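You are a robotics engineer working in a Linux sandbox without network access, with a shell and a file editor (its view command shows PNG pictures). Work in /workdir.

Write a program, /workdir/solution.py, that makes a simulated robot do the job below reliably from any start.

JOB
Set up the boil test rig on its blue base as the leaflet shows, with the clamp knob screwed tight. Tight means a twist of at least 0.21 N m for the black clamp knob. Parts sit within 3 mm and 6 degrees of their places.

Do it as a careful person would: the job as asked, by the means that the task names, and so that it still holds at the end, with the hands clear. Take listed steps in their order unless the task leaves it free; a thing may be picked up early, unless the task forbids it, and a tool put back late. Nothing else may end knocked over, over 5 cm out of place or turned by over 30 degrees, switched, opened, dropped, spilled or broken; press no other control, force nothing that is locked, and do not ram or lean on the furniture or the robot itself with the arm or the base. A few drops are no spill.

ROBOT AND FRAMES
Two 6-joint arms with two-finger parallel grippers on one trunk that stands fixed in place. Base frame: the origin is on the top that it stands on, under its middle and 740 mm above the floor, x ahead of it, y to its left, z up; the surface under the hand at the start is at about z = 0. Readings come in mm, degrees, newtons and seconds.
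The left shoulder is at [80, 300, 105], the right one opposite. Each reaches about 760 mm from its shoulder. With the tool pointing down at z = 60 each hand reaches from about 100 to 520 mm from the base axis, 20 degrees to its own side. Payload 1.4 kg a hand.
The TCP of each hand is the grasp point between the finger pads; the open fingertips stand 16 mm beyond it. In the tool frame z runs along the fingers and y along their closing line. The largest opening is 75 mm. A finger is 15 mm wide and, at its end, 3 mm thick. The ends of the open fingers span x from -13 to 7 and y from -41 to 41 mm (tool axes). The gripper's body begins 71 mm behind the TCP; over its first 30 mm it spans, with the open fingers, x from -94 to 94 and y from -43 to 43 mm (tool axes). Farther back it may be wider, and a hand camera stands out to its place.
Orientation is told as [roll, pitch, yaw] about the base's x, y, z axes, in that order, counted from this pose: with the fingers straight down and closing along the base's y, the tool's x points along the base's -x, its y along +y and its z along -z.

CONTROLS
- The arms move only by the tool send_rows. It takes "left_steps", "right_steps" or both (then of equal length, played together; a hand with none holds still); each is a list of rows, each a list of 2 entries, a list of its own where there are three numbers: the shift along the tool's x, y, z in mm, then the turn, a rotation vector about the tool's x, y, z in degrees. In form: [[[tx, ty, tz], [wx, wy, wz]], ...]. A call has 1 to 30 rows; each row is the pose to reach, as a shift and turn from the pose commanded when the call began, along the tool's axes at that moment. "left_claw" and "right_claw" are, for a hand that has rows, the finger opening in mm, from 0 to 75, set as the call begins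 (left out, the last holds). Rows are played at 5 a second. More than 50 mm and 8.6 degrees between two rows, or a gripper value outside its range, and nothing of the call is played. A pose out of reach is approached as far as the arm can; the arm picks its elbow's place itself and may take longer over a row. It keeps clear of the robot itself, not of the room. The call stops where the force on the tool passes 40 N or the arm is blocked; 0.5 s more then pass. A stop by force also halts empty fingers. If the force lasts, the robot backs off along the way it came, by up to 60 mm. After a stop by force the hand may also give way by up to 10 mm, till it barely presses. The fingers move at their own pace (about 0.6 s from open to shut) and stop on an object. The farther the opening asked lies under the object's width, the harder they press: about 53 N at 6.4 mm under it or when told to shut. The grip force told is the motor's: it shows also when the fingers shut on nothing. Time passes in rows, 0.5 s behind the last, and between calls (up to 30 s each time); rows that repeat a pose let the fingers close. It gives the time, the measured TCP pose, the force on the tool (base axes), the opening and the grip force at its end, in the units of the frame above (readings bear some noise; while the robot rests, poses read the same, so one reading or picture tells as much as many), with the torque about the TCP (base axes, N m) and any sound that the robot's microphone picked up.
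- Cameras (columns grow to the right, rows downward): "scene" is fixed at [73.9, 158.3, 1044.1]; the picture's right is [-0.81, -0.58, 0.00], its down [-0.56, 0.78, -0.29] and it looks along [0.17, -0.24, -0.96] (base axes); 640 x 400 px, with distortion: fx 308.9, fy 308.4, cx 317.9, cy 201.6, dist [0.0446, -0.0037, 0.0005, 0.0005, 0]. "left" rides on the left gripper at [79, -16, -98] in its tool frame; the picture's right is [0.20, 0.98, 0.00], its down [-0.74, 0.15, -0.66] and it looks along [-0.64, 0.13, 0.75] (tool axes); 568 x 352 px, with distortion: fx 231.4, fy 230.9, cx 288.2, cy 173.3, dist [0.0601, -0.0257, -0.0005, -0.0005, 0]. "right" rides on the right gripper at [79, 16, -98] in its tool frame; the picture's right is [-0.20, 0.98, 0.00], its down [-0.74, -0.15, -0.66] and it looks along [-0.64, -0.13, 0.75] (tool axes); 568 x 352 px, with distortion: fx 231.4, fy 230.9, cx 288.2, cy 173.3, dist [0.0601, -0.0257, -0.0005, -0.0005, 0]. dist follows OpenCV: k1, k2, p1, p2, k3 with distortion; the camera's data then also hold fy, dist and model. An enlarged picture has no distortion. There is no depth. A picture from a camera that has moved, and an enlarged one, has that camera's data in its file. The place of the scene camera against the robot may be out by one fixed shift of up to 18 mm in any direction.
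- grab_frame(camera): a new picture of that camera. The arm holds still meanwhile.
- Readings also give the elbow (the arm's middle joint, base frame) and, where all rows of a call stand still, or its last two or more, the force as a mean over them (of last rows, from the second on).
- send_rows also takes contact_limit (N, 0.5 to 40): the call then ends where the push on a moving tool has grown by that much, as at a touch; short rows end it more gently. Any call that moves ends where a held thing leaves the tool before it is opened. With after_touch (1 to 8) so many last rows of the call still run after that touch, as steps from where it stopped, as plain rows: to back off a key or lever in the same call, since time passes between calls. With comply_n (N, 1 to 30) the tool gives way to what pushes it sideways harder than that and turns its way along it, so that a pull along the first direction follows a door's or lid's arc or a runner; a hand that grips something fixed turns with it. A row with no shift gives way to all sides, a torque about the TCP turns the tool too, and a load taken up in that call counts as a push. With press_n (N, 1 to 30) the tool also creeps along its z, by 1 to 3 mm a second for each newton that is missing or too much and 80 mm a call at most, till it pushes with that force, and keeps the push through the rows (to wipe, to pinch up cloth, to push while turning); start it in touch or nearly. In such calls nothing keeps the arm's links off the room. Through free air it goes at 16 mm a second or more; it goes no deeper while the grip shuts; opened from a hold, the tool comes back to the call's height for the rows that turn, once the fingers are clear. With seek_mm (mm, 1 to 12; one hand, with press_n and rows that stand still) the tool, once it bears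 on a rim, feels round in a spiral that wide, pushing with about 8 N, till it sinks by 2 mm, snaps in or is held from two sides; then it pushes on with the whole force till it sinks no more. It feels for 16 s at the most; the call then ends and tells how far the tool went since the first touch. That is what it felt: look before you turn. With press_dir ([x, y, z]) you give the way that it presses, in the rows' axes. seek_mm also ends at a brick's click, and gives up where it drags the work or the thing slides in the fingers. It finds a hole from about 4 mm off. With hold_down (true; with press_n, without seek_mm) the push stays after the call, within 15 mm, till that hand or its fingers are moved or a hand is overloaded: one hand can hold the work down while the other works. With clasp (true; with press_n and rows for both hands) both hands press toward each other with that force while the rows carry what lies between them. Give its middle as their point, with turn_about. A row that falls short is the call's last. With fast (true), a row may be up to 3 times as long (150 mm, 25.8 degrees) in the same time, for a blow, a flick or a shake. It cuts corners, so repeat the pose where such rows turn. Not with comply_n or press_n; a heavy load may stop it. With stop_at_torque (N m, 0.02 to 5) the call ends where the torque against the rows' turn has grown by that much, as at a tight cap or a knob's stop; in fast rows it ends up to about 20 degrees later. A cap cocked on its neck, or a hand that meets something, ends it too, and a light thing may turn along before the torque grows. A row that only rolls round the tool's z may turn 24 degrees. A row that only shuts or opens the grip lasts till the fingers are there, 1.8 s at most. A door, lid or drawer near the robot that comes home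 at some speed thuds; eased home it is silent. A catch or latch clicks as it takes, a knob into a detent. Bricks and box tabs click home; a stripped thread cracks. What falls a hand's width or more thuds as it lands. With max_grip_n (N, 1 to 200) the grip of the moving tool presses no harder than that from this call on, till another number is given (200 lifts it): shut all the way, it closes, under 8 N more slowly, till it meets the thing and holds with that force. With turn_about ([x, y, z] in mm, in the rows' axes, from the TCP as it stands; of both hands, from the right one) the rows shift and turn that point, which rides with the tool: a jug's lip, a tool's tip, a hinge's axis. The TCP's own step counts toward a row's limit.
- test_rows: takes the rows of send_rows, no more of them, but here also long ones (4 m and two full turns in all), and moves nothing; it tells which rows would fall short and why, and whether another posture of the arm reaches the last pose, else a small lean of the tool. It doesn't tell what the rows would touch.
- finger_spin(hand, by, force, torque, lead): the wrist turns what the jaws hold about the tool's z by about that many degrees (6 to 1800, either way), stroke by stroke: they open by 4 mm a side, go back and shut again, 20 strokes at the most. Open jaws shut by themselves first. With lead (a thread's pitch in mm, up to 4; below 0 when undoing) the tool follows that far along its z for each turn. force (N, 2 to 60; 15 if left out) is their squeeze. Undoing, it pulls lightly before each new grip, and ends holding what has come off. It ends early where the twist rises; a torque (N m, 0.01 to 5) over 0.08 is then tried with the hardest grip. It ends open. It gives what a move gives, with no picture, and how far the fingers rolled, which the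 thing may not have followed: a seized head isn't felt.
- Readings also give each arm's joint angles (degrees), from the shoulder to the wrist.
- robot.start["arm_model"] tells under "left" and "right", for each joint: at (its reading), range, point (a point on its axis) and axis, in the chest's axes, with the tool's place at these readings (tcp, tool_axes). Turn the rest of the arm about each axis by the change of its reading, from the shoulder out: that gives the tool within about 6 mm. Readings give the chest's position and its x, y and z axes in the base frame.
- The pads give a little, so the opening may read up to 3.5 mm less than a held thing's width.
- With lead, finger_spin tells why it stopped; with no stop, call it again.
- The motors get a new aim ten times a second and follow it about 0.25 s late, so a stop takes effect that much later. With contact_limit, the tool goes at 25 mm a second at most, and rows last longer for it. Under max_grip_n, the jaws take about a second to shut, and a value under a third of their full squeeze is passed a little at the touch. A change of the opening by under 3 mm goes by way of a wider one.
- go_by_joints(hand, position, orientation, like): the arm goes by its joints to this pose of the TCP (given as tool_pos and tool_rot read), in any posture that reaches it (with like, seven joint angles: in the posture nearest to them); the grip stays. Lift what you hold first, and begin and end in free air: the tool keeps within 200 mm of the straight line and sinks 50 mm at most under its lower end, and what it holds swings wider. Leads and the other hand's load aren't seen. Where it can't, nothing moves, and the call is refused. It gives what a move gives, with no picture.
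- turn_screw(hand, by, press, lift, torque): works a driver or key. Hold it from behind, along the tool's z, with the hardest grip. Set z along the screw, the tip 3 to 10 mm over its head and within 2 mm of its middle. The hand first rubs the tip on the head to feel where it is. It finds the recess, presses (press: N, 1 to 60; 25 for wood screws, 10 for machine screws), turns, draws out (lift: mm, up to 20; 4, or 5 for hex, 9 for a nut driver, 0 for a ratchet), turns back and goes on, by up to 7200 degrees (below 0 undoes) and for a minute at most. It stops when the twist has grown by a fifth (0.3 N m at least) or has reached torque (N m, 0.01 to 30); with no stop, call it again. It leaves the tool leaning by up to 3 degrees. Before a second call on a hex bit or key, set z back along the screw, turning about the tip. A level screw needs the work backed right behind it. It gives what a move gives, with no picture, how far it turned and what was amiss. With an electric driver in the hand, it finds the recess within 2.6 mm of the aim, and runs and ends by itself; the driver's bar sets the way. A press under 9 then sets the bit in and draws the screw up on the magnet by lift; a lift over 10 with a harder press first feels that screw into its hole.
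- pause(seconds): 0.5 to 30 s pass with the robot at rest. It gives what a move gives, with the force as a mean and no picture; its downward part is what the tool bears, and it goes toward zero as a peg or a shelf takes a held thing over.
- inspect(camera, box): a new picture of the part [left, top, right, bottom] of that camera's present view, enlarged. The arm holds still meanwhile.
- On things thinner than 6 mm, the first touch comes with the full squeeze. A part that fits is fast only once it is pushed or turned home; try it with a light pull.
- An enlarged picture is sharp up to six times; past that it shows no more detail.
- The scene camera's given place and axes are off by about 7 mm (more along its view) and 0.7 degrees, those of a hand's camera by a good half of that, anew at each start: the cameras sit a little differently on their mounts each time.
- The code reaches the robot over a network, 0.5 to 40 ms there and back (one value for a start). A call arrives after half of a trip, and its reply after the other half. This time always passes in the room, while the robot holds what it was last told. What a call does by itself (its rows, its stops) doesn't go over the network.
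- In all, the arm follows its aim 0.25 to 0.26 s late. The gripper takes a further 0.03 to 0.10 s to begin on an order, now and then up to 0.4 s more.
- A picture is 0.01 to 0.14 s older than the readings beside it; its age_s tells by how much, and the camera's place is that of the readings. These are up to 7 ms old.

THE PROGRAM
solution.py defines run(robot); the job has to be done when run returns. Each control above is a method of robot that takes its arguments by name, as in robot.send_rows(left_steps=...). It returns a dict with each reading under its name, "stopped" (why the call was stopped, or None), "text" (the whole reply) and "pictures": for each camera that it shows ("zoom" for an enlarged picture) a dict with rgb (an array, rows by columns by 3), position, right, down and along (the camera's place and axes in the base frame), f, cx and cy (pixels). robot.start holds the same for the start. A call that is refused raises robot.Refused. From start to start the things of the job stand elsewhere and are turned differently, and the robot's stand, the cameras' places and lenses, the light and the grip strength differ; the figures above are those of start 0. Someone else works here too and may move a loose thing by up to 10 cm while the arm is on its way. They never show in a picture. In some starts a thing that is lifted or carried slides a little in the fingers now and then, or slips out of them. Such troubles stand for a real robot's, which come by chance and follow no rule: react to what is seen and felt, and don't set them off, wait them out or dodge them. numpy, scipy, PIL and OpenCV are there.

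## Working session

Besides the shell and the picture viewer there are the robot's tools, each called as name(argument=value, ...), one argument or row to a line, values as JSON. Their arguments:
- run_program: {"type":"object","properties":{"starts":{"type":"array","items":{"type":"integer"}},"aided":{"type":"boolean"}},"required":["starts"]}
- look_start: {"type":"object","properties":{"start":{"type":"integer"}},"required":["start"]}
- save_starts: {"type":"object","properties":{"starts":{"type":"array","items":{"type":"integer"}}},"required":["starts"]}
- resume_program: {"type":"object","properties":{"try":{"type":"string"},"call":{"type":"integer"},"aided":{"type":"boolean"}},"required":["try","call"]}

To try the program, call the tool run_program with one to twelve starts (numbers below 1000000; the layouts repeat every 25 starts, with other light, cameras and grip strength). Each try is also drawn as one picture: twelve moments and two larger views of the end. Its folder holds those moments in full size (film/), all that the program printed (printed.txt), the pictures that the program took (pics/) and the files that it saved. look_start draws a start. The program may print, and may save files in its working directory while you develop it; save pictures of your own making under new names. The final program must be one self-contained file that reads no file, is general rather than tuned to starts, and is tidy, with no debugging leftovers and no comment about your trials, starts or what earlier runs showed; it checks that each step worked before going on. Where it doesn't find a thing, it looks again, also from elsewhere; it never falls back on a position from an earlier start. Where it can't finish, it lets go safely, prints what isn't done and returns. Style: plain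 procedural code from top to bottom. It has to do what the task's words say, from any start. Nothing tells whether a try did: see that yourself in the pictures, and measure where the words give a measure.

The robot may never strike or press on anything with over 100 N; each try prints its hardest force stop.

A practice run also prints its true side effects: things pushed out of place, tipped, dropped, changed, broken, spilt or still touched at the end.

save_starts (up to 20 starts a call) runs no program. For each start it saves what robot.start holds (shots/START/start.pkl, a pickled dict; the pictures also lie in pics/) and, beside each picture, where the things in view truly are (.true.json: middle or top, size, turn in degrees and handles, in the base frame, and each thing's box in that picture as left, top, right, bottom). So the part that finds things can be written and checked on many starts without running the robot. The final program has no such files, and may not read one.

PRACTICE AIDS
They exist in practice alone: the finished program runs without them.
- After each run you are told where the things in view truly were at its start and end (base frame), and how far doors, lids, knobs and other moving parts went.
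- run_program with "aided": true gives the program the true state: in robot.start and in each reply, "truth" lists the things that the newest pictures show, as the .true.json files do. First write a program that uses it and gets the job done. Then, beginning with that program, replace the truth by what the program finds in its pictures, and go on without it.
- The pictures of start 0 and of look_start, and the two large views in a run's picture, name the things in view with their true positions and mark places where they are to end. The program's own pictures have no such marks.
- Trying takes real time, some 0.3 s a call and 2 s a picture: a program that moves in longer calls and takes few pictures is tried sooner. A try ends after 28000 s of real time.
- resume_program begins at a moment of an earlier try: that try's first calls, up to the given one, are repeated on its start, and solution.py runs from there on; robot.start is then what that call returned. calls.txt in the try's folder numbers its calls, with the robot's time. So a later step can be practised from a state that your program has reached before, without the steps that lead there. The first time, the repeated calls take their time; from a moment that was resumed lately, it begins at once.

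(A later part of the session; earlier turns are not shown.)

```bash
cd /workdir && cat src/e_space.py src/f_motion.py
```

```text
# ---------------------------------------------------------------- the robot's body and the room around it
# The robot is a set of balls (x, y, z, radius); all that it must keep clear of is a list of blocks.

def beads(a, b, radius, count):
    return np.column_stack([np.linspace(a, b, count), np.full(count, float(radius))])


FINGER_SECTIONS = np.array([(16, -5, -0.45, 2.25), (-10.6, -29, 0.4, 7.1), (-27, -42, 1.2, 14), (-49, -85, 2.3, 23), (-64, -95, 2.5, 26)])
PINCH = np.array([1.0, 0.0, 10.0])
WIDEST = 75.0


def finger_beads(z):
    back, inner, outer = (np.interp(-z, -FINGER_SECTIONS[:, 0], column) for column in FINGER_SECTIONS.T[1:])
    r = (outer - inner) / 2
    return beads((7 - r, inner + r, z), (back + r, inner + r, z), r, 2 + int((7 - back - 2 * r) / max(1.7 * r, 4.5)))


FINGER_BALLS = np.vstack([finger_beads(z) for z in (14.6, 10, 5, -1, -8, -16, -25, -36, -48, -60)])
PALM_BALLS = np.vstack([beads((x, -32, -72), (x, 32, -72), 21, 4) for x in (-78, -55, -32, -9)]
                       + [beads((x, -42, -60), (x, 42, -60), 7, 8) for x in (-91, 4)]
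                       + [beads((-44, 0, -100), (-44, 0, -190), 33, 4)])
LINK_BALLS = {1: beads((0, 0, 150), (0, 0, 264), 50, 4), 2: beads((5, 0, 50), (215, 0, 60), 47, 6),
              3: np.array([(0, 0, 0, 46), (35, 0, 45, 38), (74, 0, 56, 42), (74, 0, 0, 38.0)])}
MAST = [drum(52, 0, 48, (-5, 0)), drum(40, 48, 130, (-10, 0)), block((-88, 0, 330), (28, 28, 250), 28, turn(-Y * 18.6)),
        box((-220, -90, 560), (-30, 90, 800))]
FOOT_BLOCKS = [box((-40, -102, 0), (38, 102, 7)), drum(46, 0, 150, (6, 0))]
TABLE = box((-2000, -2000, -500), (2000, 2000, 0))


def gripper_mesh(opening):
    finger = loft([[(7, opening / 2 + outer, z), (back, opening / 2 + outer, z), (back, opening / 2 + inner, z),
                    (7, opening / 2 + inner, z)] for z, back, inner, outer in FINGER_SECTIONS[::-1]])
    other = finger[0] * [1, -1, 1], finger[1][:, ::-1]
    return mesh(finger, other, prism([(52, 48, -88), (52, 48, -56)], (-43, 0)), lathe([(30, -200), (30, -88)], (-44, 0), sides=8))


def hand_balls(arm, opening):
    """The fingers, and the palm with its camera, in the tool's frame."""
    finger = FINGER_BALLS + [0, opening / 2, 0, 0]
    camera = arm.given_mount[:3, 3] - 13 * arm.given_mount[:3, 2]
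    return [np.vstack([finger, finger * [1, -1, 1, 1]]),
            np.vstack([PALM_BALLS, beads((-14, 0, -120), camera - 8 * Z, 11, 8), [(*camera, 21)]])]


def link_balls(frames):
    return np.concatenate([apply(frames[k], balls[:, :3]) for k, balls in LINK_BALLS.items()], -2), \
        np.concatenate([balls[:, 3] for balls in LINK_BALLS.values()])


def arm_blocks(arm, q, opening=WIDEST):
    """An arm in that posture, as something for the other arm to keep clear of."""
    frames = chain(arm.foot, q)
    half = opening / 2
    palm = [box((-95, -half - 28, -92), (10, half + 28, -30)), box((-45, -half - 15, -30), (8, half + 15, 17)),
            drum(32, -200, -88, (-44, 0)), box((-14, -32, -132), (104, 32, -92))]
    return moved(frames[-1], palm) + [drum(r, p[2] - r, p[2] + r, p[:2]) for p, r in zip(*link_balls(frames))]


def stacked(blocks):
    frames, halves, corners = (np.array(column, np.float32) for column in zip(*blocks))
    return frames[:, :3, 3], frames[:, :3, :3], halves, corners, (np.abs(frames[:, :3, :3]) @ halves[..., None])[..., 0]


def clearance(balls, radii, stack, enough):
    """How far each set of balls (sets x balls x 3) keeps from the stacked blocks, counted up to enough."""
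    centres, axes, halves, corners, extents = stack
    balls, radii = balls.astype(np.float32), np.asarray(radii, np.float32)
    low, high = (balls - radii[..., None]).min(1) - enough, (balls + radii[..., None]).max(1) + enough
    pairs = np.argwhere(((low[:, None] < centres + extents) & (high[:, None] > centres - extents)).all(2))
    least = np.full(len(balls), float(enough))
    for first in range(0, len(pairs), 1000):
        i, k = pairs[first:first + 1000].T
        out = np.abs((balls[i] - centres[k, None]) @ axes[k]) - halves[k, None]
        a, b, up = out[..., 0] + corners[k, None], out[..., 1] + corners[k, None], out[..., 2]
        flat = np.sqrt(np.maximum(a, 0) ** 2 + np.maximum(b, 0) ** 2) + np.minimum(np.maximum(a, b), 0) - corners[k, None]
        far = np.sqrt(np.maximum(flat, 0) ** 2 + np.maximum(up, 0) ** 2) + np.minimum(np.maximum(flat, up), 0)
        np.minimum.at(least, i, (far - radii).min(1))
    return least


def arm_clearance(arm, q, groups, stack, enough):
    """How far the arm and the groups of balls on its tool keep from the blocks, in each posture."""
    frames = chain(arm.foot, q)
    sets = [link_balls(frames)] + [(apply(frames[-1], group[:, :3]), group[:, 3]) for group in groups]
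    return np.min([clearance(balls, radii, stack, enough) for balls, radii in sets], 0)


def supports(job):
    return [TABLE] + moved(job.base.pose, [BOARD])


def obstacles(job, *without):
    """All that stands on or around the bench, the arms aside."""
    blocks = MAST + [b for arm in job.arms.values() for b in moved(arm.foot, FOOT_BLOCKS)]
    if job.base:
        blocks += moved(job.base.pose, FURNITURE + ([] if job.leaflet else [LEAFLET_ROOM]))
    return blocks + [b for thing in job.things if not thing.held and thing not in without for b in moved(thing.pose, thing.kind.blocks)]


def other_arm(job, arm):
    return job.arms["left" if arm.hand == "right" else "right"]


# ---------------------------------------------------------------- paths

SWEEP = np.array([7.0, 7.0, 6.0, 4.5, 3.5, 2.5])
MARGIN = 14.0


def sweep(a, b):
    """About how many millimetres the hand sweeps between two postures."""
    return np.linalg.norm((a - b) * SWEEP, axis=-1)


def find_path(job, arm, start, goal, groups, stack):
    """Postures from start to goal with free straight ways between them; the margin may be less near the ends."""
    ends = np.array([start, goal])
    at_ends = arm_clearance(arm, ends, groups, stack, MARGIN)
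    least_reach = min(LEAST_WRIST_REACH, wrist_reach(ends).min() - 2)

    def free(q):
        need = np.minimum((at_ends + 0.12 * sweep(q[:, None], ends)).min(1), MARGIN) - 1
        return (arm_clearance(arm, q, groups, stack, MARGIN) >= need) & (wrist_reach(q) >= least_reach)

    def passable(a, b):
        return free(np.linspace(a, b, 3 + int(sweep(a, b) / 14))[1:-1]).all()

    if passable(start, goal):
        return ends
    for count in (120, 300):
        mix, tuck = job.dice.uniform(-0.3, 1.3, (count, 1)).clip(0, 1), job.dice.uniform(0, 1, (count, 1)) ** 2
        nodes = start + mix * (goal - start)
        nodes += tuck * (arm.home - nodes) * [0, 1, 1, 0.5, 0.5, 0] + job.dice.normal(size=(count, 6)) * 50 / SWEEP
        nodes = np.clip(nodes, LOWEST + 8, HIGHEST - 8)
        nodes = np.vstack([ends, nodes[free(nodes)]])
        lengths, sound = sweep(nodes[:, None], nodes) + 30, set()
        lengths[0, 1] = lengths[1, 0] = np.inf
        for _ in range(count):
            before = dijkstra(lengths, indices=1, return_predecessors=True)[1]
            if before[0] < 0:
                break
            route = [0]
            while route[-1] != 1:
                route.append(before[route[-1]])
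            for a, b in zip(route, route[1:]):
                if (a, b) not in sound and not passable(nodes[a], nodes[b]):
                    lengths[a, b] = lengths[b, a] = np.inf
                    break
                sound.add((a, b))
            else:
                return nodes[route]
    raise Trouble(f"no free way for the {arm.hand} arm")


# ---------------------------------------------------------------- moving the arms
# The readings are off by what calibration finds: the joints' offsets and their sag, the true place of the
# arm's foot and the camera's seat. Plans are made in true postures and turned into read ones to be played.

OFFSETS, SAG, FOOT_SEAT, CAMERA_SEAT = slice(0, 6), slice(6, 12), slice(12, 18), slice(18, 24)
USUAL_ERROR = np.array([0.0] * 6 + [0, 0.04, 0.12, 0.3, 0.65, 0] + [0.0] * 12)
ERROR_SPREAD = np.array([0.4, 0.6, 0.8, 3.5, 2, 3] + [0.001, 0.03, 0.05, 0.2, 0.3, 0.001]
                        + [20, 12, 8, 1, 1.5, 1] + [4.0] * 3 + [0.4] * 3)
JOINT_PLAY = np.array([0, 0.16, 0, 0, 0.12, 0])
STICTION = np.array([0.05, 0.12, 0.14, 0.65, 0.5, 0.5])
OVER_LOOSE_PARTS = box((-2000, -2000, -500), (2000, 2000, 62))
NARROW = 10.0


def joint_errors(error, q):
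    load = weight_torques(q)
    return error[OFFSETS] + error[SAG] * load + JOINT_PLAY * np.tanh(load / 0.05)


def true_foot(arm, error):
    return FOOT[arm.hand] @ nudge(error[FOOT_SEAT], np.zeros(3))


def true_tool(arm, error, q):
    return chain(true_foot(arm, error), q + joint_errors(error, q))[-1]


def read_joints(job, arm):
    return joint_reading(arm.hand, job.reading)


def tool_pose(job, arm):
    return true_tool(arm, arm.error, read_joints(job, arm))


def reach(arm, T):
    return solve_joints(arm.foot, T, arm.error[OFFSETS])


def posture(job, arm):
    q = read_joints(job, arm)
    return q + joint_errors(arm.error, q)


def as_read(arm, q):
    return q - joint_errors(arm.error, q - joint_errors(arm.error, q))


def opening_of(job, arm):
    return job.reading[arm.hand + "_grip_width"]


def play(job, arm, aims, claw=None, **options):
    """Send the joints through the aims; tells whether they got through without a stop."""
    if claw is not None:
        options[arm.hand + "_claw"] = float(np.clip(claw, 0, WIDEST))
    aims = np.clip(aims, LOWEST - 1.5, HIGHEST + 1.5)
    aims = np.vstack([np.linspace(arm.aim, aims[0], 2 + int(sweep(arm.aim, aims[0]) / 25))[1:-1], aims])
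    for first in range(0, len(aims), 30):
        part = aims[first:first + 30]
        poses = chain(FOOT[arm.hand], np.vstack([arm.aim, part]))[-1]
        rows = [[step[:3, 3].tolist(), rotvec_of(step[:3, :3]).tolist()] for step in inverse(poses[0]) @ poses[1:]]
        job.reading = job.robot.send_rows(**{arm.hand + "_steps": rows}, **options)
        if job.reading["stopped"]:
            arm.aim, arm.way = read_joints(job, arm), np.zeros(6)
            return False
        arm.aim = part[-1]
    return True


def paced(q, mm, degrees):
    """Pick rows from a fine run of postures, starting and ending gently."""
    poses = chain(np.eye(4), q)[-1]
    turns = np.linalg.norm(rotvec_of(poses[1:, :3, :3] @ np.swapaxes(poses[:-1, :3, :3], 1, 2)), axis=1)
    shifts = np.linalg.norm(np.diff(poses[:, :3, 3], axis=0), axis=1)
    cost = np.cumsum(np.max([shifts / mm, turns / degrees, np.abs(np.diff(q, axis=0)).max(1) / 9], 0))
    shares = np.cumsum([0.45] + [1.0] * math.ceil(cost[-1] - 0.8) + [0.35])
    return q[[*np.minimum(np.searchsorted(cost, shares / shares[-1] * cost[-1]) + 1, len(q) - 1)[:-1], -1]]


def tool_groups(arm, opening):
    """The balls that ride on the tool, with those of what it holds."""
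    load = [np.column_stack([apply(arm.hold, arm.load.kind.skin), np.full(len(arm.load.kind.skin), 3.0)])] if arm.load else []
    return hand_balls(arm, opening) + load


def transit_stack(job, arm):
    other = other_arm(job, arm)
    return stacked([OVER_LOOSE_PARTS] + obstacles(job) + arm_blocks(other, posture(job, other), opening_of(job, other)))


def travel(job, arm, goal, claw=None):
    """Go to a posture through free air, above all that may lie loose."""
    groups = tool_groups(arm, max(opening_of(job, arm), claw or 0))
    route = find_path(job, arm, posture(job, arm), goal, groups, transit_stack(job, arm))
    fine = as_read(arm, np.vstack([np.linspace(a, b, 3 + int(sweep(a, b) / 2)) for a, b in zip(route, route[1:])]))
    aims = paced(fine, *((30, 6) if arm.load else (40, 7.2)))
    done = play(job, arm, np.vstack([aims, aims[-1]]), claw)
    arm.way = np.clip((route[-1] - route[-2]) / (2 * STICTION), -1, 1)
    if not done or sweep(read_joints(job, arm), aims[-1]) > 30:
        raise Trouble(f"the {arm.hand} arm was stopped on its way: {job.reading['stopped']}")


def go_home(job, arm):
    if sweep(posture(job, arm), arm.home) > 40:
        travel(job, arm, arm.home)


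def glide(job, arm, T, step=20.0, point=PINCH, rest=0, **options):
    """Move the tool straight to a true pose.

    The aim keeps its lead and leaps the stiction of a joint that turns back. A wrist joint that would turn back
    by only a little stays put, and the three big joints bring the point to its place instead.
    """
    now = tool_pose(job, arm)
    count = max(1, math.ceil(max(np.divide(gap(now, T), (step, min(step / 2.5, 5))))))
    path = reach(arm, np.array([between(now, T, k / count) for k in range(count + 1)]))[0]
    move = path[-1] - path[0]
    spared = np.where((move * arm.way <= 0) & (np.abs(move) < 1.1 * STICTION) & (np.arange(6) > 2), -move, 0)
    slopes = (apply(chain(arm.foot, path[-1] + 0.01 * np.eye(6))[-1], point) - apply(T, point)).T / 0.01
    spared[:3] = -np.linalg.solve(slopes[:, :3], slopes @ spared)
    aims, aim = [], arm.aim
    for change in np.diff(as_read(arm, path), axis=0) + spared / count:
        way = np.clip(arm.way + change / (0.5 * STICTION), -1, 1)
        aim, arm.way = aim + change + STICTION * (way - arm.way), way
        aims.append(aim)
    return play(job, arm, np.array(aims + aims[-1:] * rest), **options)
```

```bash
cd /workdir && cat src/g_view.py
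```

```text
# ---------------------------------------------------------------- taking pictures

def camera_pose(arm, error, q):
    return true_tool(arm, error, q) @ arm.given_mount @ nudge(error[CAMERA_SEAT], np.zeros(3))


def look(job, arm, points=None):
    """A picture from this hand's camera, enlarged to the points if any are given."""
    q, size = read_joints(job, arm), arm.lens["size"]
    C = camera_pose(arm, arm.error, q)
    middle, half = size / 2, size / 2
    if points is not None:
        flat = (project(arm.lens, apply(inverse(C), points)) - arm.lens["centre"]).clip(-size, size) / arm.lens["f"]
        uv = flat * (1 + arm.bulge * (flat ** 2).sum(1, keepdims=True).clip(0, 0.6)) * arm.lens["f"] + arm.lens["centre"]
        half = np.clip((np.ptp(uv, axis=0) / size).max(), 1 / 5.5, 1) * size / 2
        middle = np.clip((uv.min(0) + uv.max(0)) / 2, half, size - half)
    frame = [int(round(v)) for v in (*(middle - half), *(middle + half))]
    pic = picture_of(job.robot.inspect(camera=arm.hand, box=frame)["pictures"]["zoom"])
    grippers = [(gripper_mesh(opening_of(job, a)), tool_pose(job, a)) for a in job.arms.values()]
    return {**pic, "pose": C, "joints": q, "arm": arm, "grippers": grippers}


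def corners_around(centre, half):
    return np.array(centre) + np.array(half) * [(x, y, z) for x in (-1, 1) for y in (-1, 1) for z in (-1, 1)]


def outlooks(arm, dice):
    """A stock of postures that hold the camera over the bench, with the camera's pose from the foot in each."""
    q = dice.uniform((-115, -70, -60, -10, -72, -110), (115, 75, 75, 81, 72, 110), (60000, 6))
    T = np.vstack([chain(arm.foot, part)[-1] for part in np.split(q, 6)])
    C = T @ arm.given_mount
    keep = (T[:, 2, 3] > 95) & (C[:, 2, 3] > 110) & (C[:, 2, 3] < 530) & (C[:, 2, 2] < 0.15) & (C[:, 0, 3] > 20) & (T[:, 0, 3] < 640)
    keep &= wrist_reach(q) > LEAST_WRIST_REACH + 15
    return q[keep], (inverse(arm.foot) @ C[keep]).astype(np.float32)


def in_the_open(lens, points):
    """Which points lie in the picture and clear of the nearly shut fingers?"""
    u, v = np.moveaxis(project(lens, points) - lens["centre"], -1, 0) / lens["f"]
    return in_frame(lens, points, 14) & ((v < -0.2) | (np.abs(u) > 0.3 + 0.75 * v))


def blocked(eye, points, blocks):
    """Which lines of sight from the eye to the points pass through a block, or close by it?"""
    hit, rays = np.zeros(len(points), bool), (points - eye).astype(np.float32).T
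    for P, half, _ in blocks:
        start, ways = (eye - P[:3, 3]) @ P[:3, :3], P[:3, :3].T.astype(np.float32) @ rays + 1e-6
        a, b = ((side * (half + 2) - start).astype(np.float32)[:, None] / ways for side in (-1, 1))
        hit |= np.maximum(np.minimum(a, b).max(0), 0) < np.minimum(np.maximum(a, b).min(0), 1)
    return hit


def best_views(job, arms, points, liking, without=None, keep_off=(), margin=MARGIN, checks=40):
    """Free postures that show the points, as (arm, posture), best first; liking rates postures and eyes."""
    rated = []
    for arm in arms:
        q, C = arm.outlooks[0], arm.foot.astype(np.float32) @ arm.outlooks[1]
        shown = in_the_open(arm.lens, (points - C[:, None, :3, 3]) @ C[:, :3, :3]).mean(1)
        score = 6 * shown + liking(arm, q, C[:, :3, 3]) - sweep(q, posture(job, arm)) / 1500
        best = np.argsort(-score)[:600]
        other = other_arm(job, arm)
        rest = arm_blocks(other, other.home if len(arms) > 1 else posture(job, other), opening_of(job, other)) + list(keep_off)
        room = arm_clearance(arm, q[best], hand_balls(arm, NARROW), stacked([OVER_LOOSE_PARTS] + obstacles(job) + rest), margin)
        for k in best[room >= margin][:checks]:
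            hiding = obstacles(job, without) + rest + arm_blocks(arm, q[k])[4:]
            rated.append((score[k] - 6 * blocked(C[k, :3, 3], points, hiding).mean(), arm, q[k]))
    return [(arm, q) for _, arm, q in sorted(rated, key=lambda entry: -entry[0])]


def take_view(job, views, clear_other=True):
    """Go to the first of the views that there is a way to; gives the arm."""
    for arm, q in views[:4]:
        try:
            if clear_other:
                go_home(job, other_arm(job, arm))
            if sweep(q, posture(job, arm)) > 20:
                travel(job, arm, q, NARROW)
            return arm
        except Trouble:
            continue
    raise Trouble("no place to look from")


def elevation(ways):
    return np.degrees(np.arcsin(unit(ways)[..., 2]))


def from_above(pic, middle, half, scale):
    """The level square around middle as the camera would see it looking straight down, at scale mm a pixel."""
    eye, steps = pic["pose"][:3, 3], np.arange(-int(half / scale), int(half / scale) + 1) * scale
    spots = middle + np.stack(np.meshgrid(steps, -steps, [0]), -1)[:, :, 0]
    seen = apply(inverse(pic["pose"]), spots)
    return {"tone": sample(pic["tone"], project(pic, seen)), "shown": in_frame(pic, seen, 1), "spots": spots, "scale": scale,
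            "pose": pose(eye, np.diag([1.0, -1, -1])), "f": (eye - middle)[2] / scale, "centre": (eye - spots[0, 0])[:2] * [1, -1] / scale}


def sight_of(job, pic, *without):
    """What fit_pose needs of a picture: also the things that may stand in the way."""
    blockers = [(t.kind.shape, t.pose) for t in job.things if t not in without]
    return pic, pic["pose"], blockers + pic["grippers"]


def slid(pic, T, middle, pixels):
    """The pose swung about the camera so that its middle moves by these pixels."""
    seen = apply(inverse(pic["pose"]) @ T, middle)
    swing = np.degrees(np.cross(unit(seen), unit(seen + np.append(pixels, 0) * seen[2] / pic["f"])))
    return turned(T, pic["pose"][:3, :3] @ swing, pic["pose"][:3, 3])


# ---------------------------------------------------------------- the blue base and calibration

BOARD_TOP = 9.0
# Straight ahead of the shoulder, pointing down, the fingertips lie within millimetres of their reading.
WORK_POSTURES = np.array([(0, 25, -16, 81, 0, 0), (0, -2, 30, 62, 0, 0)], float)


def fit_base(pics, T, pixels):
    """The base's pose near T as these pictures from one place show it."""
    sights = [(pic, pic["pose"], pic["grippers"]) for pic in pics]
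    shifts = [best_shifts(pics[0], BASE, [inverse(pics[0]["pose"]) @ T], pixels, shrink)[0][1] for shrink in (2, 4)]
    fits = [fit_pose(BASE.shape, slid(pics[0], T, BASE.middle, shift), sights[:1], held_by(15, 4), (14, 8, 4, 2.5), 500) for shift in shifts]
    best = max(fits, key=lambda fit: fit.share)
    fine = fit_pose(BENCH, best.pose, sights, held_by(15, 4), (6, 3.5, 2), 1200)
    return Record(pose=fine.pose, share=best.share, told=fine.told)


def spot_base(pic):
    """Look for a blue plate of the right size on a ground of another colour; gives its pose or None."""
    top = from_above(pic, np.array([370, 0, BOARD_TOP + 14]), 620, 6.0)
    blue, shown = top["tone"][..., 2] - top["tone"][..., 0], top["shown"] & (np.abs(top["spots"][..., 0] - 370) < 330)
    blue[~shown] = np.median(blue[shown])
    u, v = np.meshgrid(np.arange(-150, 151, 6), np.arange(150, -151, -6))
    guesses = []
    for yaw in range(0, 180, 12):
        c, s = heading(yaw)[:2]
        out = np.maximum(np.abs(c * u + s * v) - 67, np.abs(c * v - s * u) - 100)
        inside, around = out < 0, (out > 0) & (out < 28)
        score = cv2.filter2D(blue, -1, (inside / inside.sum() - around / around.sum()).astype(np.float32))
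        guesses.append((score.max(), *top["spots"].reshape(-1, 3)[score.argmax(), :2], yaw))
    fits = [fit_base([pic], pose((x, y, BOARD_TOP), turn(Z * (yaw + flip))), 14)
            for _, x, y, yaw in sorted(guesses)[-3:] for flip in (0, 90, 180, 270)]
    best = max(fits, key=lambda fit: fit.share)
    return best.pose if best.share > 0.56 else None


def add_sighting(job, pic, T, told):
    """Keep where a picture showed the base, and work out anew the arms' errors and the base's place."""
    doubt = np.linalg.inv(told + held_by(20, 5)) + np.diag([0.5] * 3 + [0.12] * 3) ** 2
    pic["arm"].sightings.append((pic["joints"], inverse(pic["pose"]) @ T, np.linalg.cholesky(np.linalg.inv(doubt)).T))
    arms = [arm for arm in job.arms.values() if arm.sightings]
    data = [[np.array(column) for column in zip(*arm.sightings)] for arm in arms]
    middle = BENCH["middle"]

    def misses(x):
        base, seen_off, usual_off = pose((*x[:2], BOARD_TOP), turn(Z * x[2])), [], []
        for arm, error, (q, seen, weight) in zip(arms, x[3:].reshape(len(arms), -1), data):
            off = inverse(camera_pose(arm, error, q) @ seen) @ base
            seen_off.append((weight @ np.hstack([apply(off, middle) - middle, rotvec_of(off[:, :3, :3])])[..., None])[..., 0])
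            tips_off = true_tool(arm, error, WORK_POSTURES) - chain(FOOT[arm.hand], WORK_POSTURES)[-1]
            usual_off += [(error - USUAL_ERROR) / ERROR_SPREAD, tips_off[:, :3, 3].ravel() / 4]
        return np.concatenate([np.vstack(seen_off).ravel()] + usual_off)

    x = np.concatenate([job.base.pose[:2, 3], [bearing(job.base.pose[:3, 0])], *(arm.error for arm in arms)])
    count = sum(len(arm.sightings) for arm in arms)
    for round_number in range(5):
        miss = misses(x)
        slopes = np.column_stack([misses(x + 0.01 * step) - miss for step in np.eye(len(x))]) / 0.01
        weight = np.ones(len(miss))
        if round_number > 1:
            weight[:6 * count] = np.repeat(1 / np.sqrt(1 + (miss[:6 * count].reshape(-1, 6) ** 2).mean(1) / 2), 6)
        x -= np.linalg.lstsq(slopes * weight[:, None], miss * weight, rcond=None)[0]
    job.base.pose = pose((*x[:2], BOARD_TOP), turn(Z * x[2]))
    for arm, error in zip(arms, x[3:].reshape(len(arms), -1)):
        arm.error, arm.foot = error, true_foot(arm, error)


def find_base(job):
    """Look over the bench from high up, from one place after another, till the blue base shows."""
    for x, y in ((320, 0), (320, 250), (320, -250), (200, 0), (450, 0)):
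        middle = np.array([x, y, 0.0])

        def liking(arm, q, eyes):
            lowest = np.minimum(eyes[:, 2], chain(arm.foot, q)[-1][:, 2, 3])
            return elevation(eyes - middle) / 30 - (lowest < 320) * 9 - (eyes[:, 0] > 330) * 9

        arm = take_view(job, best_views(job, list(job.arms.values()), corners_around(middle, (130, 280, 0)), liking, margin=40))
        T = spot_base(look(job, arm))
        if T is not None:
            job.base = new_thing(job, BASE, pose((*T[:2, 3], BOARD_TOP), turn(Z * bearing(T[:3, 0]))))
            return arm
    raise Trouble("the blue base was not found")


def calibrate(job, arm, wanted=7):
    """See the base from postures as unlike as can be, first from safely high up."""
    for _ in range(2 * wanted):
        known = len(arm.sightings)
        if known >= wanted:
            return
        points = apply(job.base.pose, [(x, y, 5) for x in (-75, 75) for y in (-108, 108)] + [(*POST, 100), (*POST, 180)])

        def liking(_, q, eyes):
            ways, tips = eyes - points[:4].mean(0), chain(arm.foot, q)[-1][:, :3, 3]
            fresh = np.min([np.linalg.norm((q - seen) / (25, 25, 25, 25, 35, 70), axis=1) for seen in arm.visited] or [0], 0)
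            risky = (tips[:, 2] < (300 if known < 2 else 170)) | (tips[:, 0] > job.base.pose[0, 3] + 110)
            return np.minimum(fresh, 3) * 0.6 - np.abs(np.linalg.norm(ways, axis=1) - 330) / 250 - (elevation(ways) < 32) * 3 - risky * 9

        take_view(job, best_views(job, [arm], points, liking, job.base, margin=40 if known < 2 else 22, checks=6))
        arm.visited.append(posture(job, arm))
        pics = [look(job, arm, points.mean(0) + (1.6 if known < 2 else 1.15) * (points - points.mean(0))), look(job, arm)]
        fit = fit_base(pics, job.base.pose, pics[0]["f"] * (0.22 if known < 2 else 0.05))
        if fit.share > 0.56:
            add_sighting(job, pics[0], fit.pose, fit.told)
            job.wide_views += pics[1:] if known >= 2 else []
    if len(arm.sightings) < 4:
        raise Trouble(f"the {arm.hand} camera could not be calibrated")


def find_leaflet(job):
    """Try the sheet's outline all along the back of the board; unless it is found, all that strip is avoided."""
    sights, level = [sight_of(job, pic) for pic in job.wide_views], held_by((15, 15, 1), (0.3, 0.3, 2))
    starts = [job.base.pose @ pose((200, y, -BOARD_TOP)) for y in range(-300, 301, 30)]
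    best = max((fit_pose(LEAFLET.shape, T, sights, level, (16, 8, 3), 120) for T in starts), key=lambda fit: fit.evidence)
    if best.share > 0.48:
        job.leaflet = new_thing(job, LEAFLET, best.pose)


def new_thing(job, kind, T):
    job.things.append(Record(kind=kind, pose=T, held=False, seated=kind in (BASE, LEAFLET)))
    return job.things[-1]


def new_job(robot):
    dice = np.random.default_rng(0)
    arms = {}
    for hand, side in zip(HANDS, (1, -1)):
        shot, aim = robot.start["pictures"][hand], joint_reading(hand, robot.start)
        C = pose(shot["position"], Rotation.from_matrix(np.column_stack([shot["right"], shot["down"], shot["along"]])).as_matrix())
        arms[hand] = Record(hand=hand, aim=aim, way=np.zeros(6), foot=FOOT[hand], error=USUAL_ERROR.copy(), sightings=[], visited=[],
                            given_mount=inverse(chain(FOOT[hand], aim)[-1]) @ C,
                            lens={key: picture_of(shot)[key] for key in ("f", "centre", "size")}, bulge=shot["dist"][0],
                            home=np.array([side * 12.0, -44, 20, 68, 0, 0]), load=None, hold=None)
        arms[hand].outlooks = outlooks(arms[hand], dice)
    return Record(robot=robot, reading=robot.start, arms=arms, dice=dice, things=[], base=None, leaflet=None, wide_views=[])


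def raise_hands(job):
    """Lean each arm back from where it stands, which lifts its hand, and then fold it."""
    for arm in job.arms.values():
        q = posture(job, arm)
        play(job, arm, paced(as_read(arm, np.linspace(q, q - [0, 22, 0, 0, 0, 0], 80)), 40, 7))
        go_home(job, arm)
```

```bash
cd /workdir && cat src/h_survey.py; cat exp/log.py exp/wrap.py exp/e10.py; cat w/dev.py; cat w/v19.py
```

```text
# ---------------------------------------------------------------- finding the loose parts

PLATE = box((-67, -100, 0), (67, 100, 14))
BOARD_RIM = [box((x - 2, -382, -9), (x + 2, 382, -2)) for x in (-121, 181)] + [box((-122, y - 2, -9), (182, y + 2, -2)) for y in (-381, 381)]


def beyond(job, points, flat):
    """How far the points lie outside a block of the bench, along its x and y."""
    return np.abs(apply(inverse(job.base.pose @ flat[0]), points)[..., :2]) - flat[1][:2]


def ground_height(job, points):
    return sum(2 * flat[1][2] * np.clip(-0.3 - beyond(job, points, flat).max(-1) / 3, 0, 1) for flat in (BOARD, PLATE))


def settled(job, kind, T, eye):
    """The poses moved along the line of sight till the part touches what is under it."""
    for _ in range(2):
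        skin, way = apply(T, kind.skin), eye - apply(T, kind.middle)
        T = shifted(T, way / way[..., 2:] * (ground_height(job, skin) - skin[..., 2]).max(-1, keepdims=True))
    return T


def leanings(job, spot, radius):
    """The turns by which a part at this spot may lean off the board's edge."""
    out, turns = beyond(job, spot, BOARD), [np.eye(3)]
    for k in np.flatnonzero((np.abs(out) < radius) & (out.max() < radius)):
        outward = job.base.pose[:3, k] * np.sign(apply(inverse(job.base.pose @ BOARD[0]), spot)[k])
        turns += [turn(np.cross(Z, outward) * angle) for angle in (8, 16, 25)]
    return np.array(turns)


def colours_around(job, pic, middle):
    """Lines of sight on a grid around the point, and the colours that they meet, freed of the light's cast."""
    eye, steps = pic["pose"][:3, 3], np.linspace(-65, 65, 40)
    rays = middle - eye + np.stack(np.meshgrid(steps, steps), -1).reshape(-1, 2) @ pic["pose"][:3, :2].T
    rays = np.vstack([middle - eye, rays[in_frame(pic, rays @ pic["pose"][:3, :3])]])
    tones = sample(pic["tone"], project(pic, rays @ pic["pose"][:3, :3])[None])[0]
    colours = tones @ np.array([[1 / 3, 1, 0], [1 / 3, -1, 1], [1 / 3, 0, -1]])
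    under = GROUND_COLOURS[np.round(ground_height(job, on_ground(eye, rays)) / 11).astype(int)]
    return Record(eye=eye, rays=rays, colours=colours - np.median(colours - under, 0))


def on_ground(eye, rays):
    return eye - unit(rays) * (eye[2] - 3) / np.minimum(unit(rays)[..., 2:], -0.1)


def colour_miss(kind, colours):
    return np.linalg.norm((colours - COLOURS[kind]) / ((0.4, 0.07, 0.11) + 0.14 * np.abs(COLOURS[kind])), axis=-1)


def colour_under(kind, T, grid):
    on = hidden(kind.shape, apply(inverse(T), grid.eye), apply(inverse(T), grid.eye + 2 * grid.rays))
    return np.median(grid.colours[on], 0) if on.any() else np.full(3, 9.0)


def fit_lying(job, pic, kind, T):
    """Fit a part that lies on the bench."""
    C = pic["pose"]
    per_mm = pic["f"] / norm(apply(T, kind.middle) - C[:3, 3])
    pixels = per_mm * max(4, kind.radius / 7)
    for reach in ((pixels, pixels / 2), (pixels / 3, max(2.0, 0.7 * per_mm))):
        T = settled(job, kind, T, C[:3, 3])
        tilt = 8 if len(leanings(job, apply(T, kind.middle), kind.radius)) > 1 else 2
        back = np.kron(np.eye(2), T[:3, :3])
        fit = fit_pose(kind.shape, T, [(pic, C, [])], back.T @ held_by((6, 6, 1.5), (tilt, tilt, 8)) @ back, reach, 260)
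        T = fit.pose
    return fit


def guesses_at(job, pic, kind, seed):
    """A few unlike poses near the seed at which the kind's edges match best."""
    eye, span = pic["pose"][:3, 3], kind.radius + 8
    turns = (leanings(job, seed, 1.6 * kind.radius)[:, None] @ kind.lies).reshape(-1, 3, 3)
    poses = settled(job, kind, pose(seed - turns @ kind.middle, turns), eye)
    top = from_above(pic, seed, 2.3 * span, max(kind.radius / 50, 0.5))
    scores, shifts = (np.array(column) for column in zip(*best_shifts(top, kind, inverse(top["pose"]) @ poses, span / top["scale"], 2)))
    poses = shifted(poses, shifts @ top["pose"][:3, :2].T * (eye - apply(poses, kind.middle))[:, 2:] / top["f"])
    skins, guesses = apply(poses, kind.skin[::5]), []
    while len(guesses) < 6 and scores.max() > 0:
        guesses.append(poses[scores.argmax()])
        scores[np.linalg.norm(skins - skins[scores.argmax()], axis=2).mean(1) < 0.2 * kind.radius] = 0
    return guesses


def identify(job, pic, seed, kinds, guesses=()):
    """The fit, with its kind, that best accounts for the edges and colours at the seed; None if none does."""
    pic = with_clear_cells(job, pic)
    grid, fits = colours_around(job, pic, seed), []
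    near = np.linalg.norm(grid.rays - grid.rays[0], axis=1) < 26
    for kind in kinds:
        if guesses or (colour_miss(kind, grid.colours[near]) < 2).sum() > 3:
            for T in [*guesses, *guesses_at(job, pic, kind, seed)]:
                if colour_miss(kind, colour_under(kind, T, grid)) < 4:
                    fit = fit_lying(job, pic, kind, T)
                    fit.kind, fit.miss = kind, colour_miss(kind, colour_under(kind, fit.pose, grid))
                    usual = abs(angle_between(fit.pose[:3, 2], Z) - angle_between(kind.lies[0][:, 2], Z)) < 40
                    fit.trust = (1 if usual else 0.8) / (1 + fit.miss ** 2 / 5)
                    fits.append(fit)
    job.fits = fits
    fits = [fit for fit in fits if fit.in_view > 0.4 and fit.trust * (fit.share - CHANCE) * fit.in_view ** 0.5 > 0.11]
    return max(fits, key=lambda fit: fit.trust * fit.evidence, default=None)


def on_show(job, pic, points, blocks):
    """Which points does the picture show, with neither the arms nor these blocks in the way?"""
    eye, arm, other = pic["pose"][:3, 3], pic["arm"], other_arm(job, pic["arm"])
    seen = in_frame(pic, apply(inverse(pic["pose"]), points), 0)
    shape, tool = pic["grippers"][HANDS.index(arm.hand)]
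    seen[seen] = ~hidden(shape, apply(inverse(tool), eye), apply(inverse(tool), points[seen]))
    arms = arm_blocks(other, posture(job, other), opening_of(job, other)) + arm_blocks(arm, posture(job, arm))[4:]
    seen[seen] = ~blocked(eye, points[seen], blocks + arms)
    return seen


def with_clear_cells(job, pic):
    uv = np.stack(np.meshgrid(*(np.arange(0, size, CELL) for size in pic["size"]), indexing="ij"), -1) + (CELL - 1) / 2
    rays = np.concatenate([uv - pic["centre"], np.full(uv.shape[:2] + (1,), pic["f"])], -1) @ pic["pose"][:3, :3].T
    points = on_ground(pic["pose"][:3, 3], rays)
    clear = on_bench(job, points)
    clear[clear] = on_show(job, pic, points[clear], obstacles(job) + moved(job.base.pose, BOARD_RIM))
    return {**pic, "clear": cv2.erode(clear.astype(np.uint8), np.ones((2, 2))) > 0}


def on_bench(job, points):
    x, y, _ = np.moveaxis(points - job.base.pose[1, 3] * Y, -1, 0)
    return (x > -45) & (x < job.base.pose[0, 3] + 400) & (y > -575) & (y < 600)


def seeds_in(job, pic):
    """Places on the bench where sharp edges run several ways and nothing known accounts for them, strongest first."""
    eye = pic["pose"][:3, 3]
    top = from_above(with_clear_cells(job, pic), np.append(eye[:2], 14), min(1.6 * eye[2], 480), 1.5)
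    shown = cv2.erode((top["shown"] & (elevation(eye - top["spots"]) > 32)).astype(np.uint8), np.ones((3, 3)))
    sharp = top["tone"] - cv2.GaussianBlur(top["tone"], (0, 0), 2.0)
    gx, gy = (cv2.Sobel(sharp, cv2.CV_32F, dx, 1 - dx, scale=0.25) for dx in (1, 0))
    xx, xy, yy = (gx * gx).sum(2), (gx * gy).sum(2), (gy * gy).sum(2)
    xx, xy, yy = [cv2.GaussianBlur(part * shown / (xx + yy + 0.07 ** 2), (0, 0), 8) for part in (xx, xy, yy)]
    crossing = (xx + yy - np.hypot(xx - yy, 2 * xy)) / 2
    peaks = (crossing == cv2.dilate(crossing, np.ones((21, 21)))) & (crossing > 0.055)
    return top["spots"][peaks][np.argsort(-crossing[peaks])]


def loose(job, kind=None):
    return [thing for thing in job.things if not thing.seated and not thing.held and kind in (None, thing.kind)]


def scan(job, arm):
    """Take in anew all loose parts that this hand's camera shows; gives its picture."""
    wide = look(job, arm)
    eye = wide["pose"][:3, 3]
    stale = [thing for thing in loose(job) if thing.kind in COLOURS and elevation(eye - thing.pose[:3, 3]) > 40
             and on_show(job, wide, apply(thing.pose, 1.15 * thing.kind.skin), obstacles(job, thing)).all()]
    job.things = [thing for thing in job.things if thing not in stale]
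    known, unnamed = len(job.things), []
    for seed in seeds_in(job, wide):
        if not blocked(eye, np.array([2 * seed - eye]), [b for t in job.things[known:] for b in moved(t.pose, t.kind.blocks)])[0]:
            fit = identify(job, look(job, arm, corners_around(seed, (100, 100, 0))), seed, COLOURS)
            if fit:
                new_thing(job, fit.kind, fit.pose).fit = fit
            else:
                unnamed.append(2 * seed - eye)
    for thing in stale if unnamed else []:
        alone = all(norm(thing.pose[:3, 3] - other.pose[:3, 3]) > 20 for other in job.things[known:])
        if alone and blocked(eye, np.array(unnamed), moved(thing.pose, thing.kind.blocks)).any():
            job.things.append(thing)
    return wide


def bench_spots(job):
    """A grid over the part of the table where loose things can lie within reach."""
    spots = np.array([(x, y, 15.0) for x in range(-10, 640, 25) for y in range(-525, 576, 25)]) + job.base.pose[1, 3] * Y
    near = np.min([np.linalg.norm(spots - foot[:3, 3], axis=1) for foot in FOOT.values()], 0) < 600
    return spots[near & (clearance(spots[:, None], [0.0], stacked(obstacles(job, *loose(job))), 20) > 12)]


def survey(job, spots, done, side=0 * X):
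    """Look over the spots, view by view, till done() holds; side tilts the choice of views to one side."""
    while len(spots) and not done():
        apart = np.linalg.norm(spots[:, None] - spots, axis=2)
        middle = spots[((apart < 150).sum(1) - np.linalg.norm(spots - job.base.pose[:3, 3], axis=1) / 12).argmax()]
        away = np.linalg.norm(spots - middle, axis=1)

        def liking(arm, q, eyes):
            ways = eyes - middle
            return np.minimum(elevation(ways), 72) / 12 - np.abs(np.linalg.norm(ways, axis=1) - 400) / 100 + 4 * unit(ways) @ side

        try:
            arm = take_view(job, best_views(job, list(job.arms.values()), job.dice.permutation(spots[away < 190])[:24], liking, checks=10))
            pic = scan(job, arm)
            seen = on_show(job, pic, spots, obstacles(job, *loose(job))) & (elevation(pic["pose"][:3, 3] - spots) > 40)
        except Trouble:
            seen = away < 80
        spots = spots[~seen & (away > 45)]

# ---- development logging (not part of the final program)
import pickle, time, traceback, os
np.set_printoptions(precision=2,suppress=True,linewidth=200)
LOG=[]
def keep(tag,**kw): LOG.append(dict(tag=tag,**kw))
def pack(pic):
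    p={k:v for k,v in pic.items() if k in('f','centre','size','pose','joints')}
    p['jpg']=cv2.imencode('.jpg',pic['rgb'],[cv2.IMWRITE_JPEG_QUALITY,97,cv2.IMWRITE_JPEG_SAMPLING_FACTOR,cv2.IMWRITE_JPEG_SAMPLING_FACTOR_444])[1]; p['hand']=pic['arm'].hand
    return p
def state(job):
    return dict(time=job.reading['time'],things=[(t.kind.name,t.pose,t.held,t.seated) for t in job.things],
      arms={h:dict(error=a.error,given_mount=a.given_mount,tool=tool_pose(job,a),opening=opening_of(job,a),hold=a.hold,aim=a.aim,load=a.load and job.things.index(a.load)) for h,a in job.arms.items()})
_look=look
def look(job,arm,*a,**k):
    import sys
    p=_look(job,arm,*a,**k); keep('pic',by=sys._getframe(1).f_code.co_name,pic=pack(p),state=state(job),reading={k:v for k,v in job.reading.items() if k not in('text','pictures')}); p['n']=len(LOG)-1; return p
def save(): pickle.dump(LOG,open('log.pkl','wb'))
def run(robot):
    try: run2(robot)
    finally: save()
def run2(robot):
    job=new_job(robot); raise_hands(job)
    arm=find_base(job)
    for a in (arm,other_arm(job,arm)): calibrate(job,a,22)
    B=job.base.pose; print('base',B[:2,3],round(bearing(B[:3,0]),2),job.reading['time'],[len(a.sightings) for a in job.arms.values()])
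    keep('cal',s={h:a.sightings for h,a in job.arms.items()},state=state(job))
import sys,glob,pickle,time,os
for _f in sorted(glob.glob('/workdir/src/[a-y]_*.py')): exec(compile(open(_f).read(),_f,'exec'))
np.set_printoptions(precision=2,suppress=True,linewidth=200)
def load(n,s=None): return pickle.load(open(glob.glob('/workdir/runs/%03d_start%s/log.pkl'%(n,'*' if s is None else s))[0],'rb'))
def shot(e):
    c,p=list(e['pictures'].items())[0]; p=dict(p); p['rgb']=cv2.imdecode(p['rgb'],1); return p
def campose(p): return pose(p['position'],Rotation.from_matrix(np.array([p['right'],p['down'],p['along']]).T).as_matrix())
def sheet(ims,cols,name='/workdir/w/a.png',size=None):
    size=size or (ims[0].shape[1],ims[0].shape[0])
    ims=[cv2.resize(i,size,interpolation=cv2.INTER_AREA) if (i.shape[1],i.shape[0])!=size else i for i in ims]
    while len(ims)%cols: ims.append(np.zeros_like(ims[0]))
    cv2.imwrite(name,np.vstack([np.hstack(ims[i:i+cols]) for i in range(0,len(ims),cols)])[...,::-1])
def gam(im,g=0.6): return (255*(im/255.)**g).astype(np.uint8)
def overlay(pic,items,scale=1,count=900,g=0.7,blockers=(),text=None,im=None):
    if im is None: im=cv2.resize(gam(pic['rgb'],g),None,fx=scale,fy=scale,interpolation=cv2.INTER_CUBIC)
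    for k,(m,T) in enumerate(items):
        P,_,o,_=visible_edges(pic,m,T,count,blockers)
        for u,oo in zip((project(pic,apply(T,P))+0.5)*scale-0.5,o):
            x,y=int(round(u[0])),int(round(u[1])); im[y,x]=[(255,0,255),(0,255,0),(255,255,0),(0,255,255)][k%4] 
    if text: cv2.putText(im,text,(3,14),0,0.45,(255,255,255),1)
    return im
def edge_samples(shape,eye,count,sharp=0.85):
    front=(shape["N"]@eye>shape["D"])[shape["sides"]]; outline=front[:,0]!=front[:,1]
    use=np.flatnonzero(outline|(front[:,0]&shape["fold"]))
    a,b=shape["V"][shape["ends"][use]].transpose(1,0,2)
    length=np.linalg.norm(np.cross(b-a,unit(a-eye)),axis=1)+1e-9; total=np.cumsum(length)
    spots=(np.arange(count)+0.5)*total[-1]/count; k=np.searchsorted(total,spots); t=(total[k]-spots)/length[k]
    P=b[k]-t[:,None]*(b-a)[k]; seen=~hidden(shape,eye,P)
    return shape['ends'][use][k][seen],t[seen],P[seen],unit(b-a)[k][seen]
def fit_shape(build,par,free,views,reach=(6,4,3,2,1.5,1.5),count=900,sig=1.5,pp=None):
    """views: list of [T_cam_obj,[pics],blockers]; par dict; updates in place"""
    p0=dict(par)
    for px in reach:
        m=build(par); dV=[]
        for k in free: dV.append((build({**par,k:par[k]+0.01})['V']-m['V'])/0.01)
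        dV=np.array(dV); n=len(free); D=[]
        for v in views:
            T=v[0]; rows=[]
            for pic in v[1]:
                e,t,P,W=edge_samples(m,inverse(T)[:3,3],count); keep=in_frame(pic,apply(T,P))
                for o,To in (v[2] if len(v)>2 else []):
                    b=inverse(To); keep&=~hidden(o,b[:3,3],apply(b@T,P))
                if keep.sum()<5: continue
                e,t,P,W=e[keep],t[keep],P[keep],W[keep]
                uv,ac,al=edge_normals(pic,T,P,W); J=motion_rows(pic,T,P,ac,m['middle'])
                dP=dV[:,e[:,1]]*(1-t)[None,:,None]+dV[:,e[:,0]]*t[None,:,None]
                rows.append((J,np.einsum('kni,ni->nk',dP,J[:,:3]),*edge_candidates(pic,uv,ac,al,math.ceil(max(1.5*px,4)))))
            D.append([np.concatenate(x) for x in zip(*rows)] if rows else None)
        x=np.zeros(n+6*len(views))
        for sp in px*np.array([.8,.8,.65,.5,.5,.5]):
            H=np.eye(len(x))*1e-2; g=np.zeros(len(x)); H[:n,:n]=np.eye(n)/sig**2; g[:n]=-(np.array([par[k]-p0[k] for k in free])+x[:n])/sig**2
            for i,d in enumerate(D):
                if d is None: continue
                idx=np.r_[0:n,n+6*i:n+6*i+6]; J=np.hstack([d[1],d[0]])
                miss,tr=match(d[2],d[3],J@x[idx],sp); w=tr/(3*max(sp,1)**2)
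                H[np.ix_(idx,idx)]+=J.T@(J*w[:,None]); g[idx]+=J.T@(w*miss)
                if pp is not None: H[np.ix_(idx[n:],idx[n:])]+=pp; g[idx[n:]]-=pp@x[idx[n:]]
            x+=np.linalg.solve(H,g)
        for i,k in enumerate(free): par[k]+=x[i]
        for i,v in enumerate(views): v[0]=v[0]@nudge(x[n+6*i:n+6*i+6],m['middle'])
    sd=np.sqrt(np.diag(np.linalg.inv(H)))
    print(' '.join('%s=%.2f(%.2f)'%(k,par[k],s) for k,s in zip(free,sd)))
def swing(pic,T,mid,duv):
    v=apply(T,mid); w=v+np.r_[duv*v[2]/pic['f'],0]; ax=np.cross(unit(v),unit(w))
    return pose(R=turn(np.degrees(ax)))@T
def rough(pic,m,T,px=70,sights=None,prior=None,most=3,shrink=3,reach=(16,10,5,2.5)):
    best=None
    for sc,d in best_shifts(pic,m,T,px,shrink,most):
        r=fit_pose(m,swing(pic,T,m['middle'],d),sights or [(pic,np.eye(4),[])],held_by(15,4) if prior is None else prior,reach)
        if best is None or r[1]>best[1]: best=r
    return best
def joints_of(hand, reading):
    a = reading[hand + "_joint angles"]; m = {'left':-1,'right':1}[hand]
    return np.array([m * a[0], a[1], a[3] - 90, a[4], m * (a[5] - 90), m * a[6]])
def unpack(e):
    p=e['pic']; pic=picture_of(dict(rgb=cv2.imdecode(p['jpg'],1),f=p['f'],cx=p['centre'][0],cy=p['centre'][1]))
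    pic.update(pose=p['pose'],joints=p['joints'],hand=p['hand'],grippers=[(gripper_mesh(a['opening']),a['tool']) for a in e['state']['arms'].values()])
    return pic
class Fake:
    """kinematic stand-in"""
    def __init__(s,n):
        s.start=pickle.load(open(f'/workdir/shots/{n}/start.pkl','rb')); s.r={k:v for k,v in s.start.items() if k!='pictures'}; s.calls=0
    def send_rows(s,**k):
        for h in HANDS:
            if h+'_steps' in k:
                T0=tool_reading(h,s.r); prev=T0; assert len(k[h+'_steps'])<=30
                for t,w in k[h+'_steps']:
                    T=T0@pose(t,turn(w)); g=gap(prev,T); assert g[0]<50 and g[1]<8.6,g; prev=T
                s.r=dict(s.r); s.r[h+'_tool_pos']=T[:3,3]; s.r[h+'_tool_rot']=Rotation.from_matrix(T[:3,:3]@TOOL_DOWN).as_euler('xyz',degrees=True)
                q=solve_joints(FOOT[h],T)[0]; m=-1 if h=='left' else 1; s.r[h+'_joint angles']=[m*q[0],q[1],0,q[2]+90,q[3],m*q[4]+90,m*q[5]]
                if h+'_claw' in k: s.r[h+'_grip_width']=k[h+'_claw']
                s.r['time']+=0.2*len(k[h+'_steps'])+.55
        s.r['stopped']=None; return s.r
    def inspect(s,camera,box): return {'pictures':{'zoom':s.start['pictures'][camera]}}
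def use(f): exec(open(f).read().split('\nif __name__')[0],globals())
import json
NAMES={'round heat tile':'heat tile','brass test burner':'burner','white wick roll':'wick','copper simmer ring':'simmer ring','black spacer':'spacer','red pot ring':'pot ring','small test pot':'pot','cork lid':'lid','orange probe bung':'bung','green probe arm':'probe arm','dial thermometer':'thermometer','draft screen':'draft screen','black clamp knob':'knob'}
def truth(s):
    out={}
    for k in range(s%25,30,25):
      for f in glob.glob(f'/workdir/shots/{k}/pics/000_*.true.json'):
        for t in json.load(open(f))['things']:
            if t['name'] in NAMES and not any(o['name']==t['name'] and norm(np.subtract(o['centre'],t['centre']))<8 for o in out.values()): out[len(out)]=t
    return [dict(t,kind=NAMES[t['name']],centre=np.array(t['centre'])) for t in out.values()]
def mosaic(e):
    """one big picture from the tiles"""
    p=e['pic']; k=3; big=np.zeros((352*k,568*k,3),np.uint8); f=p['f']*k; c=(p['centre']+.5)*k-.5
    for t in e['tiles']:
        im=cv2.imdecode(t['jpg'],1); s=f/t['f']; M=np.array([[s,0,c[0]-s*t['centre'][0]],[0,s,c[1]-s*t['centre'][1]]])
        w=cv2.warpAffine(im,M,(568*k,352*k),flags=cv2.INTER_CUBIC,borderMode=cv2.BORDER_REPLICATE)
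        m=cv2.dilate(cv2.warpAffine(np.ones(im.shape[:2],np.uint8),M,(568*k,352*k),flags=cv2.INTER_NEAREST),np.ones((3,3)))>0
        ref=cv2.resize(cv2.imdecode(p['jpg'],1),(568*k,352*k)); g=ref[m].mean(0)/w[m].mean(0)
        big[m]=np.clip(w[m]*g,0,255)
    return dict(rgb=big,f=f,centre=c)
def crop(big,box):
    l,t,r,b=np.array(box)*3.; s=568/(r-l)
    M=np.array([[s,0,-s*(l-.5)-.5],[0,s,-s*(t-.5)-.5]])
    return dict(rgb=cv2.warpAffine(big['rgb'],M,(568,352),flags=cv2.INTER_CUBIC,borderMode=cv2.BORDER_REPLICATE),f=big['f']*s,cx=s*big['centre'][0]+M[0,2],cy=s*big['centre'][1]+M[1,2])
STARTS18=[0,2,5,9,10,11,12,14,16,18,21,23]
def job_at(s,e,known=True):
    """a job in the state of log entry e"""
    st=pickle.load(open(f'/workdir/shots/{s%25}/start.pkl','rb')); job=Record(reading=e['reading'],arms={},dice=np.random.default_rng(0))
    for h,a in e['state']['arms'].items():
        arm=Record(hand=h,error=a['error'],given_mount=a['given_mount'],load=None,hold=None); arm.foot=true_foot(arm,arm.error); job.arms[h]=arm
    K={k.name:k for k in [BASE,LEAFLET]+PARTS}
    job.things=[Record(kind=K[n],pose=T,held=hd,seated=sd) for n,T,hd,sd in e['state']['things'] if T is not None]
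    job.base,job.leaflet=job.things[:2]
    return job
K={k.name:k for k in [BASE,LEAFLET]+PARTS}
def emulate(job,e):
    """make look() cut its pictures from the mosaic of this log entry"""
    big=[]; wide=unpack(e); arm=job.arms[wide['hand']]; arm.lens={k:wide[k] for k in('f','centre','size')}; arm.bulge=0
    def inspect(camera,box):
        if box[2]-box[0]>560: return {'pictures':{'zoom':dict(rgb=wide['rgb'],f=wide['f'],cx=wide['centre'][0],cy=wide['centre'][1])}}
        if not big: big.append(mosaic(e))
        return {'pictures':{'zoom':crop(big[0],box)}}
    job.robot=Record(inspect=inspect); return arm
exec(open('dev.py').read())
from scipy.optimize import least_squares
D=pickle.load(open('cal18.pkl','rb'))
def tool(h,x,q,model):
    S=nudge(x[12:18],np.zeros(3))
    if model=='A': return chain(FOOT[h]@S,q+joint_errors(x,q))[-1]
    if model=='B':
        qe=solve_joints(np.eye(4),S@chain(np.eye(4),q)[-1])[0]; return chain(FOOT[h],qe+joint_errors(x,qe))[-1]
def fit(d,model,spread=ERROR_SPREAD,usual=USUAL_ERROR):
    s,h,a,(q,seen,w),B=d; m=BENCH['middle']
    def res(x):
        off=inverse(tool(h,x,q,model)@a['given_mount']@nudge(x[18:24],np.zeros(3))@seen)@B
        return np.r_[(w@np.hstack([apply(off,m)-m,rotvec_of(off[:,:3,:3])])[...,None]).ravel(),(x-usual)/spread]
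    r=least_squares(res,a['error'],max_nfev=8); return 2*r.cost,r.x
if __name__=='__main__':
  for model in 'AB':
    R=[fit(d,model) for d in D]; c=np.array([r[0] for r in R]); print(model,c.round().astype(int),round(c.sum()))
    x=np.array([r[1] for r in R]); print(x.mean(0)); print(x.std(0))
  print(x[[1,14,17,6,11]][:,[0,1,2,3,4,5,12,13,14,15,16,17]])
```

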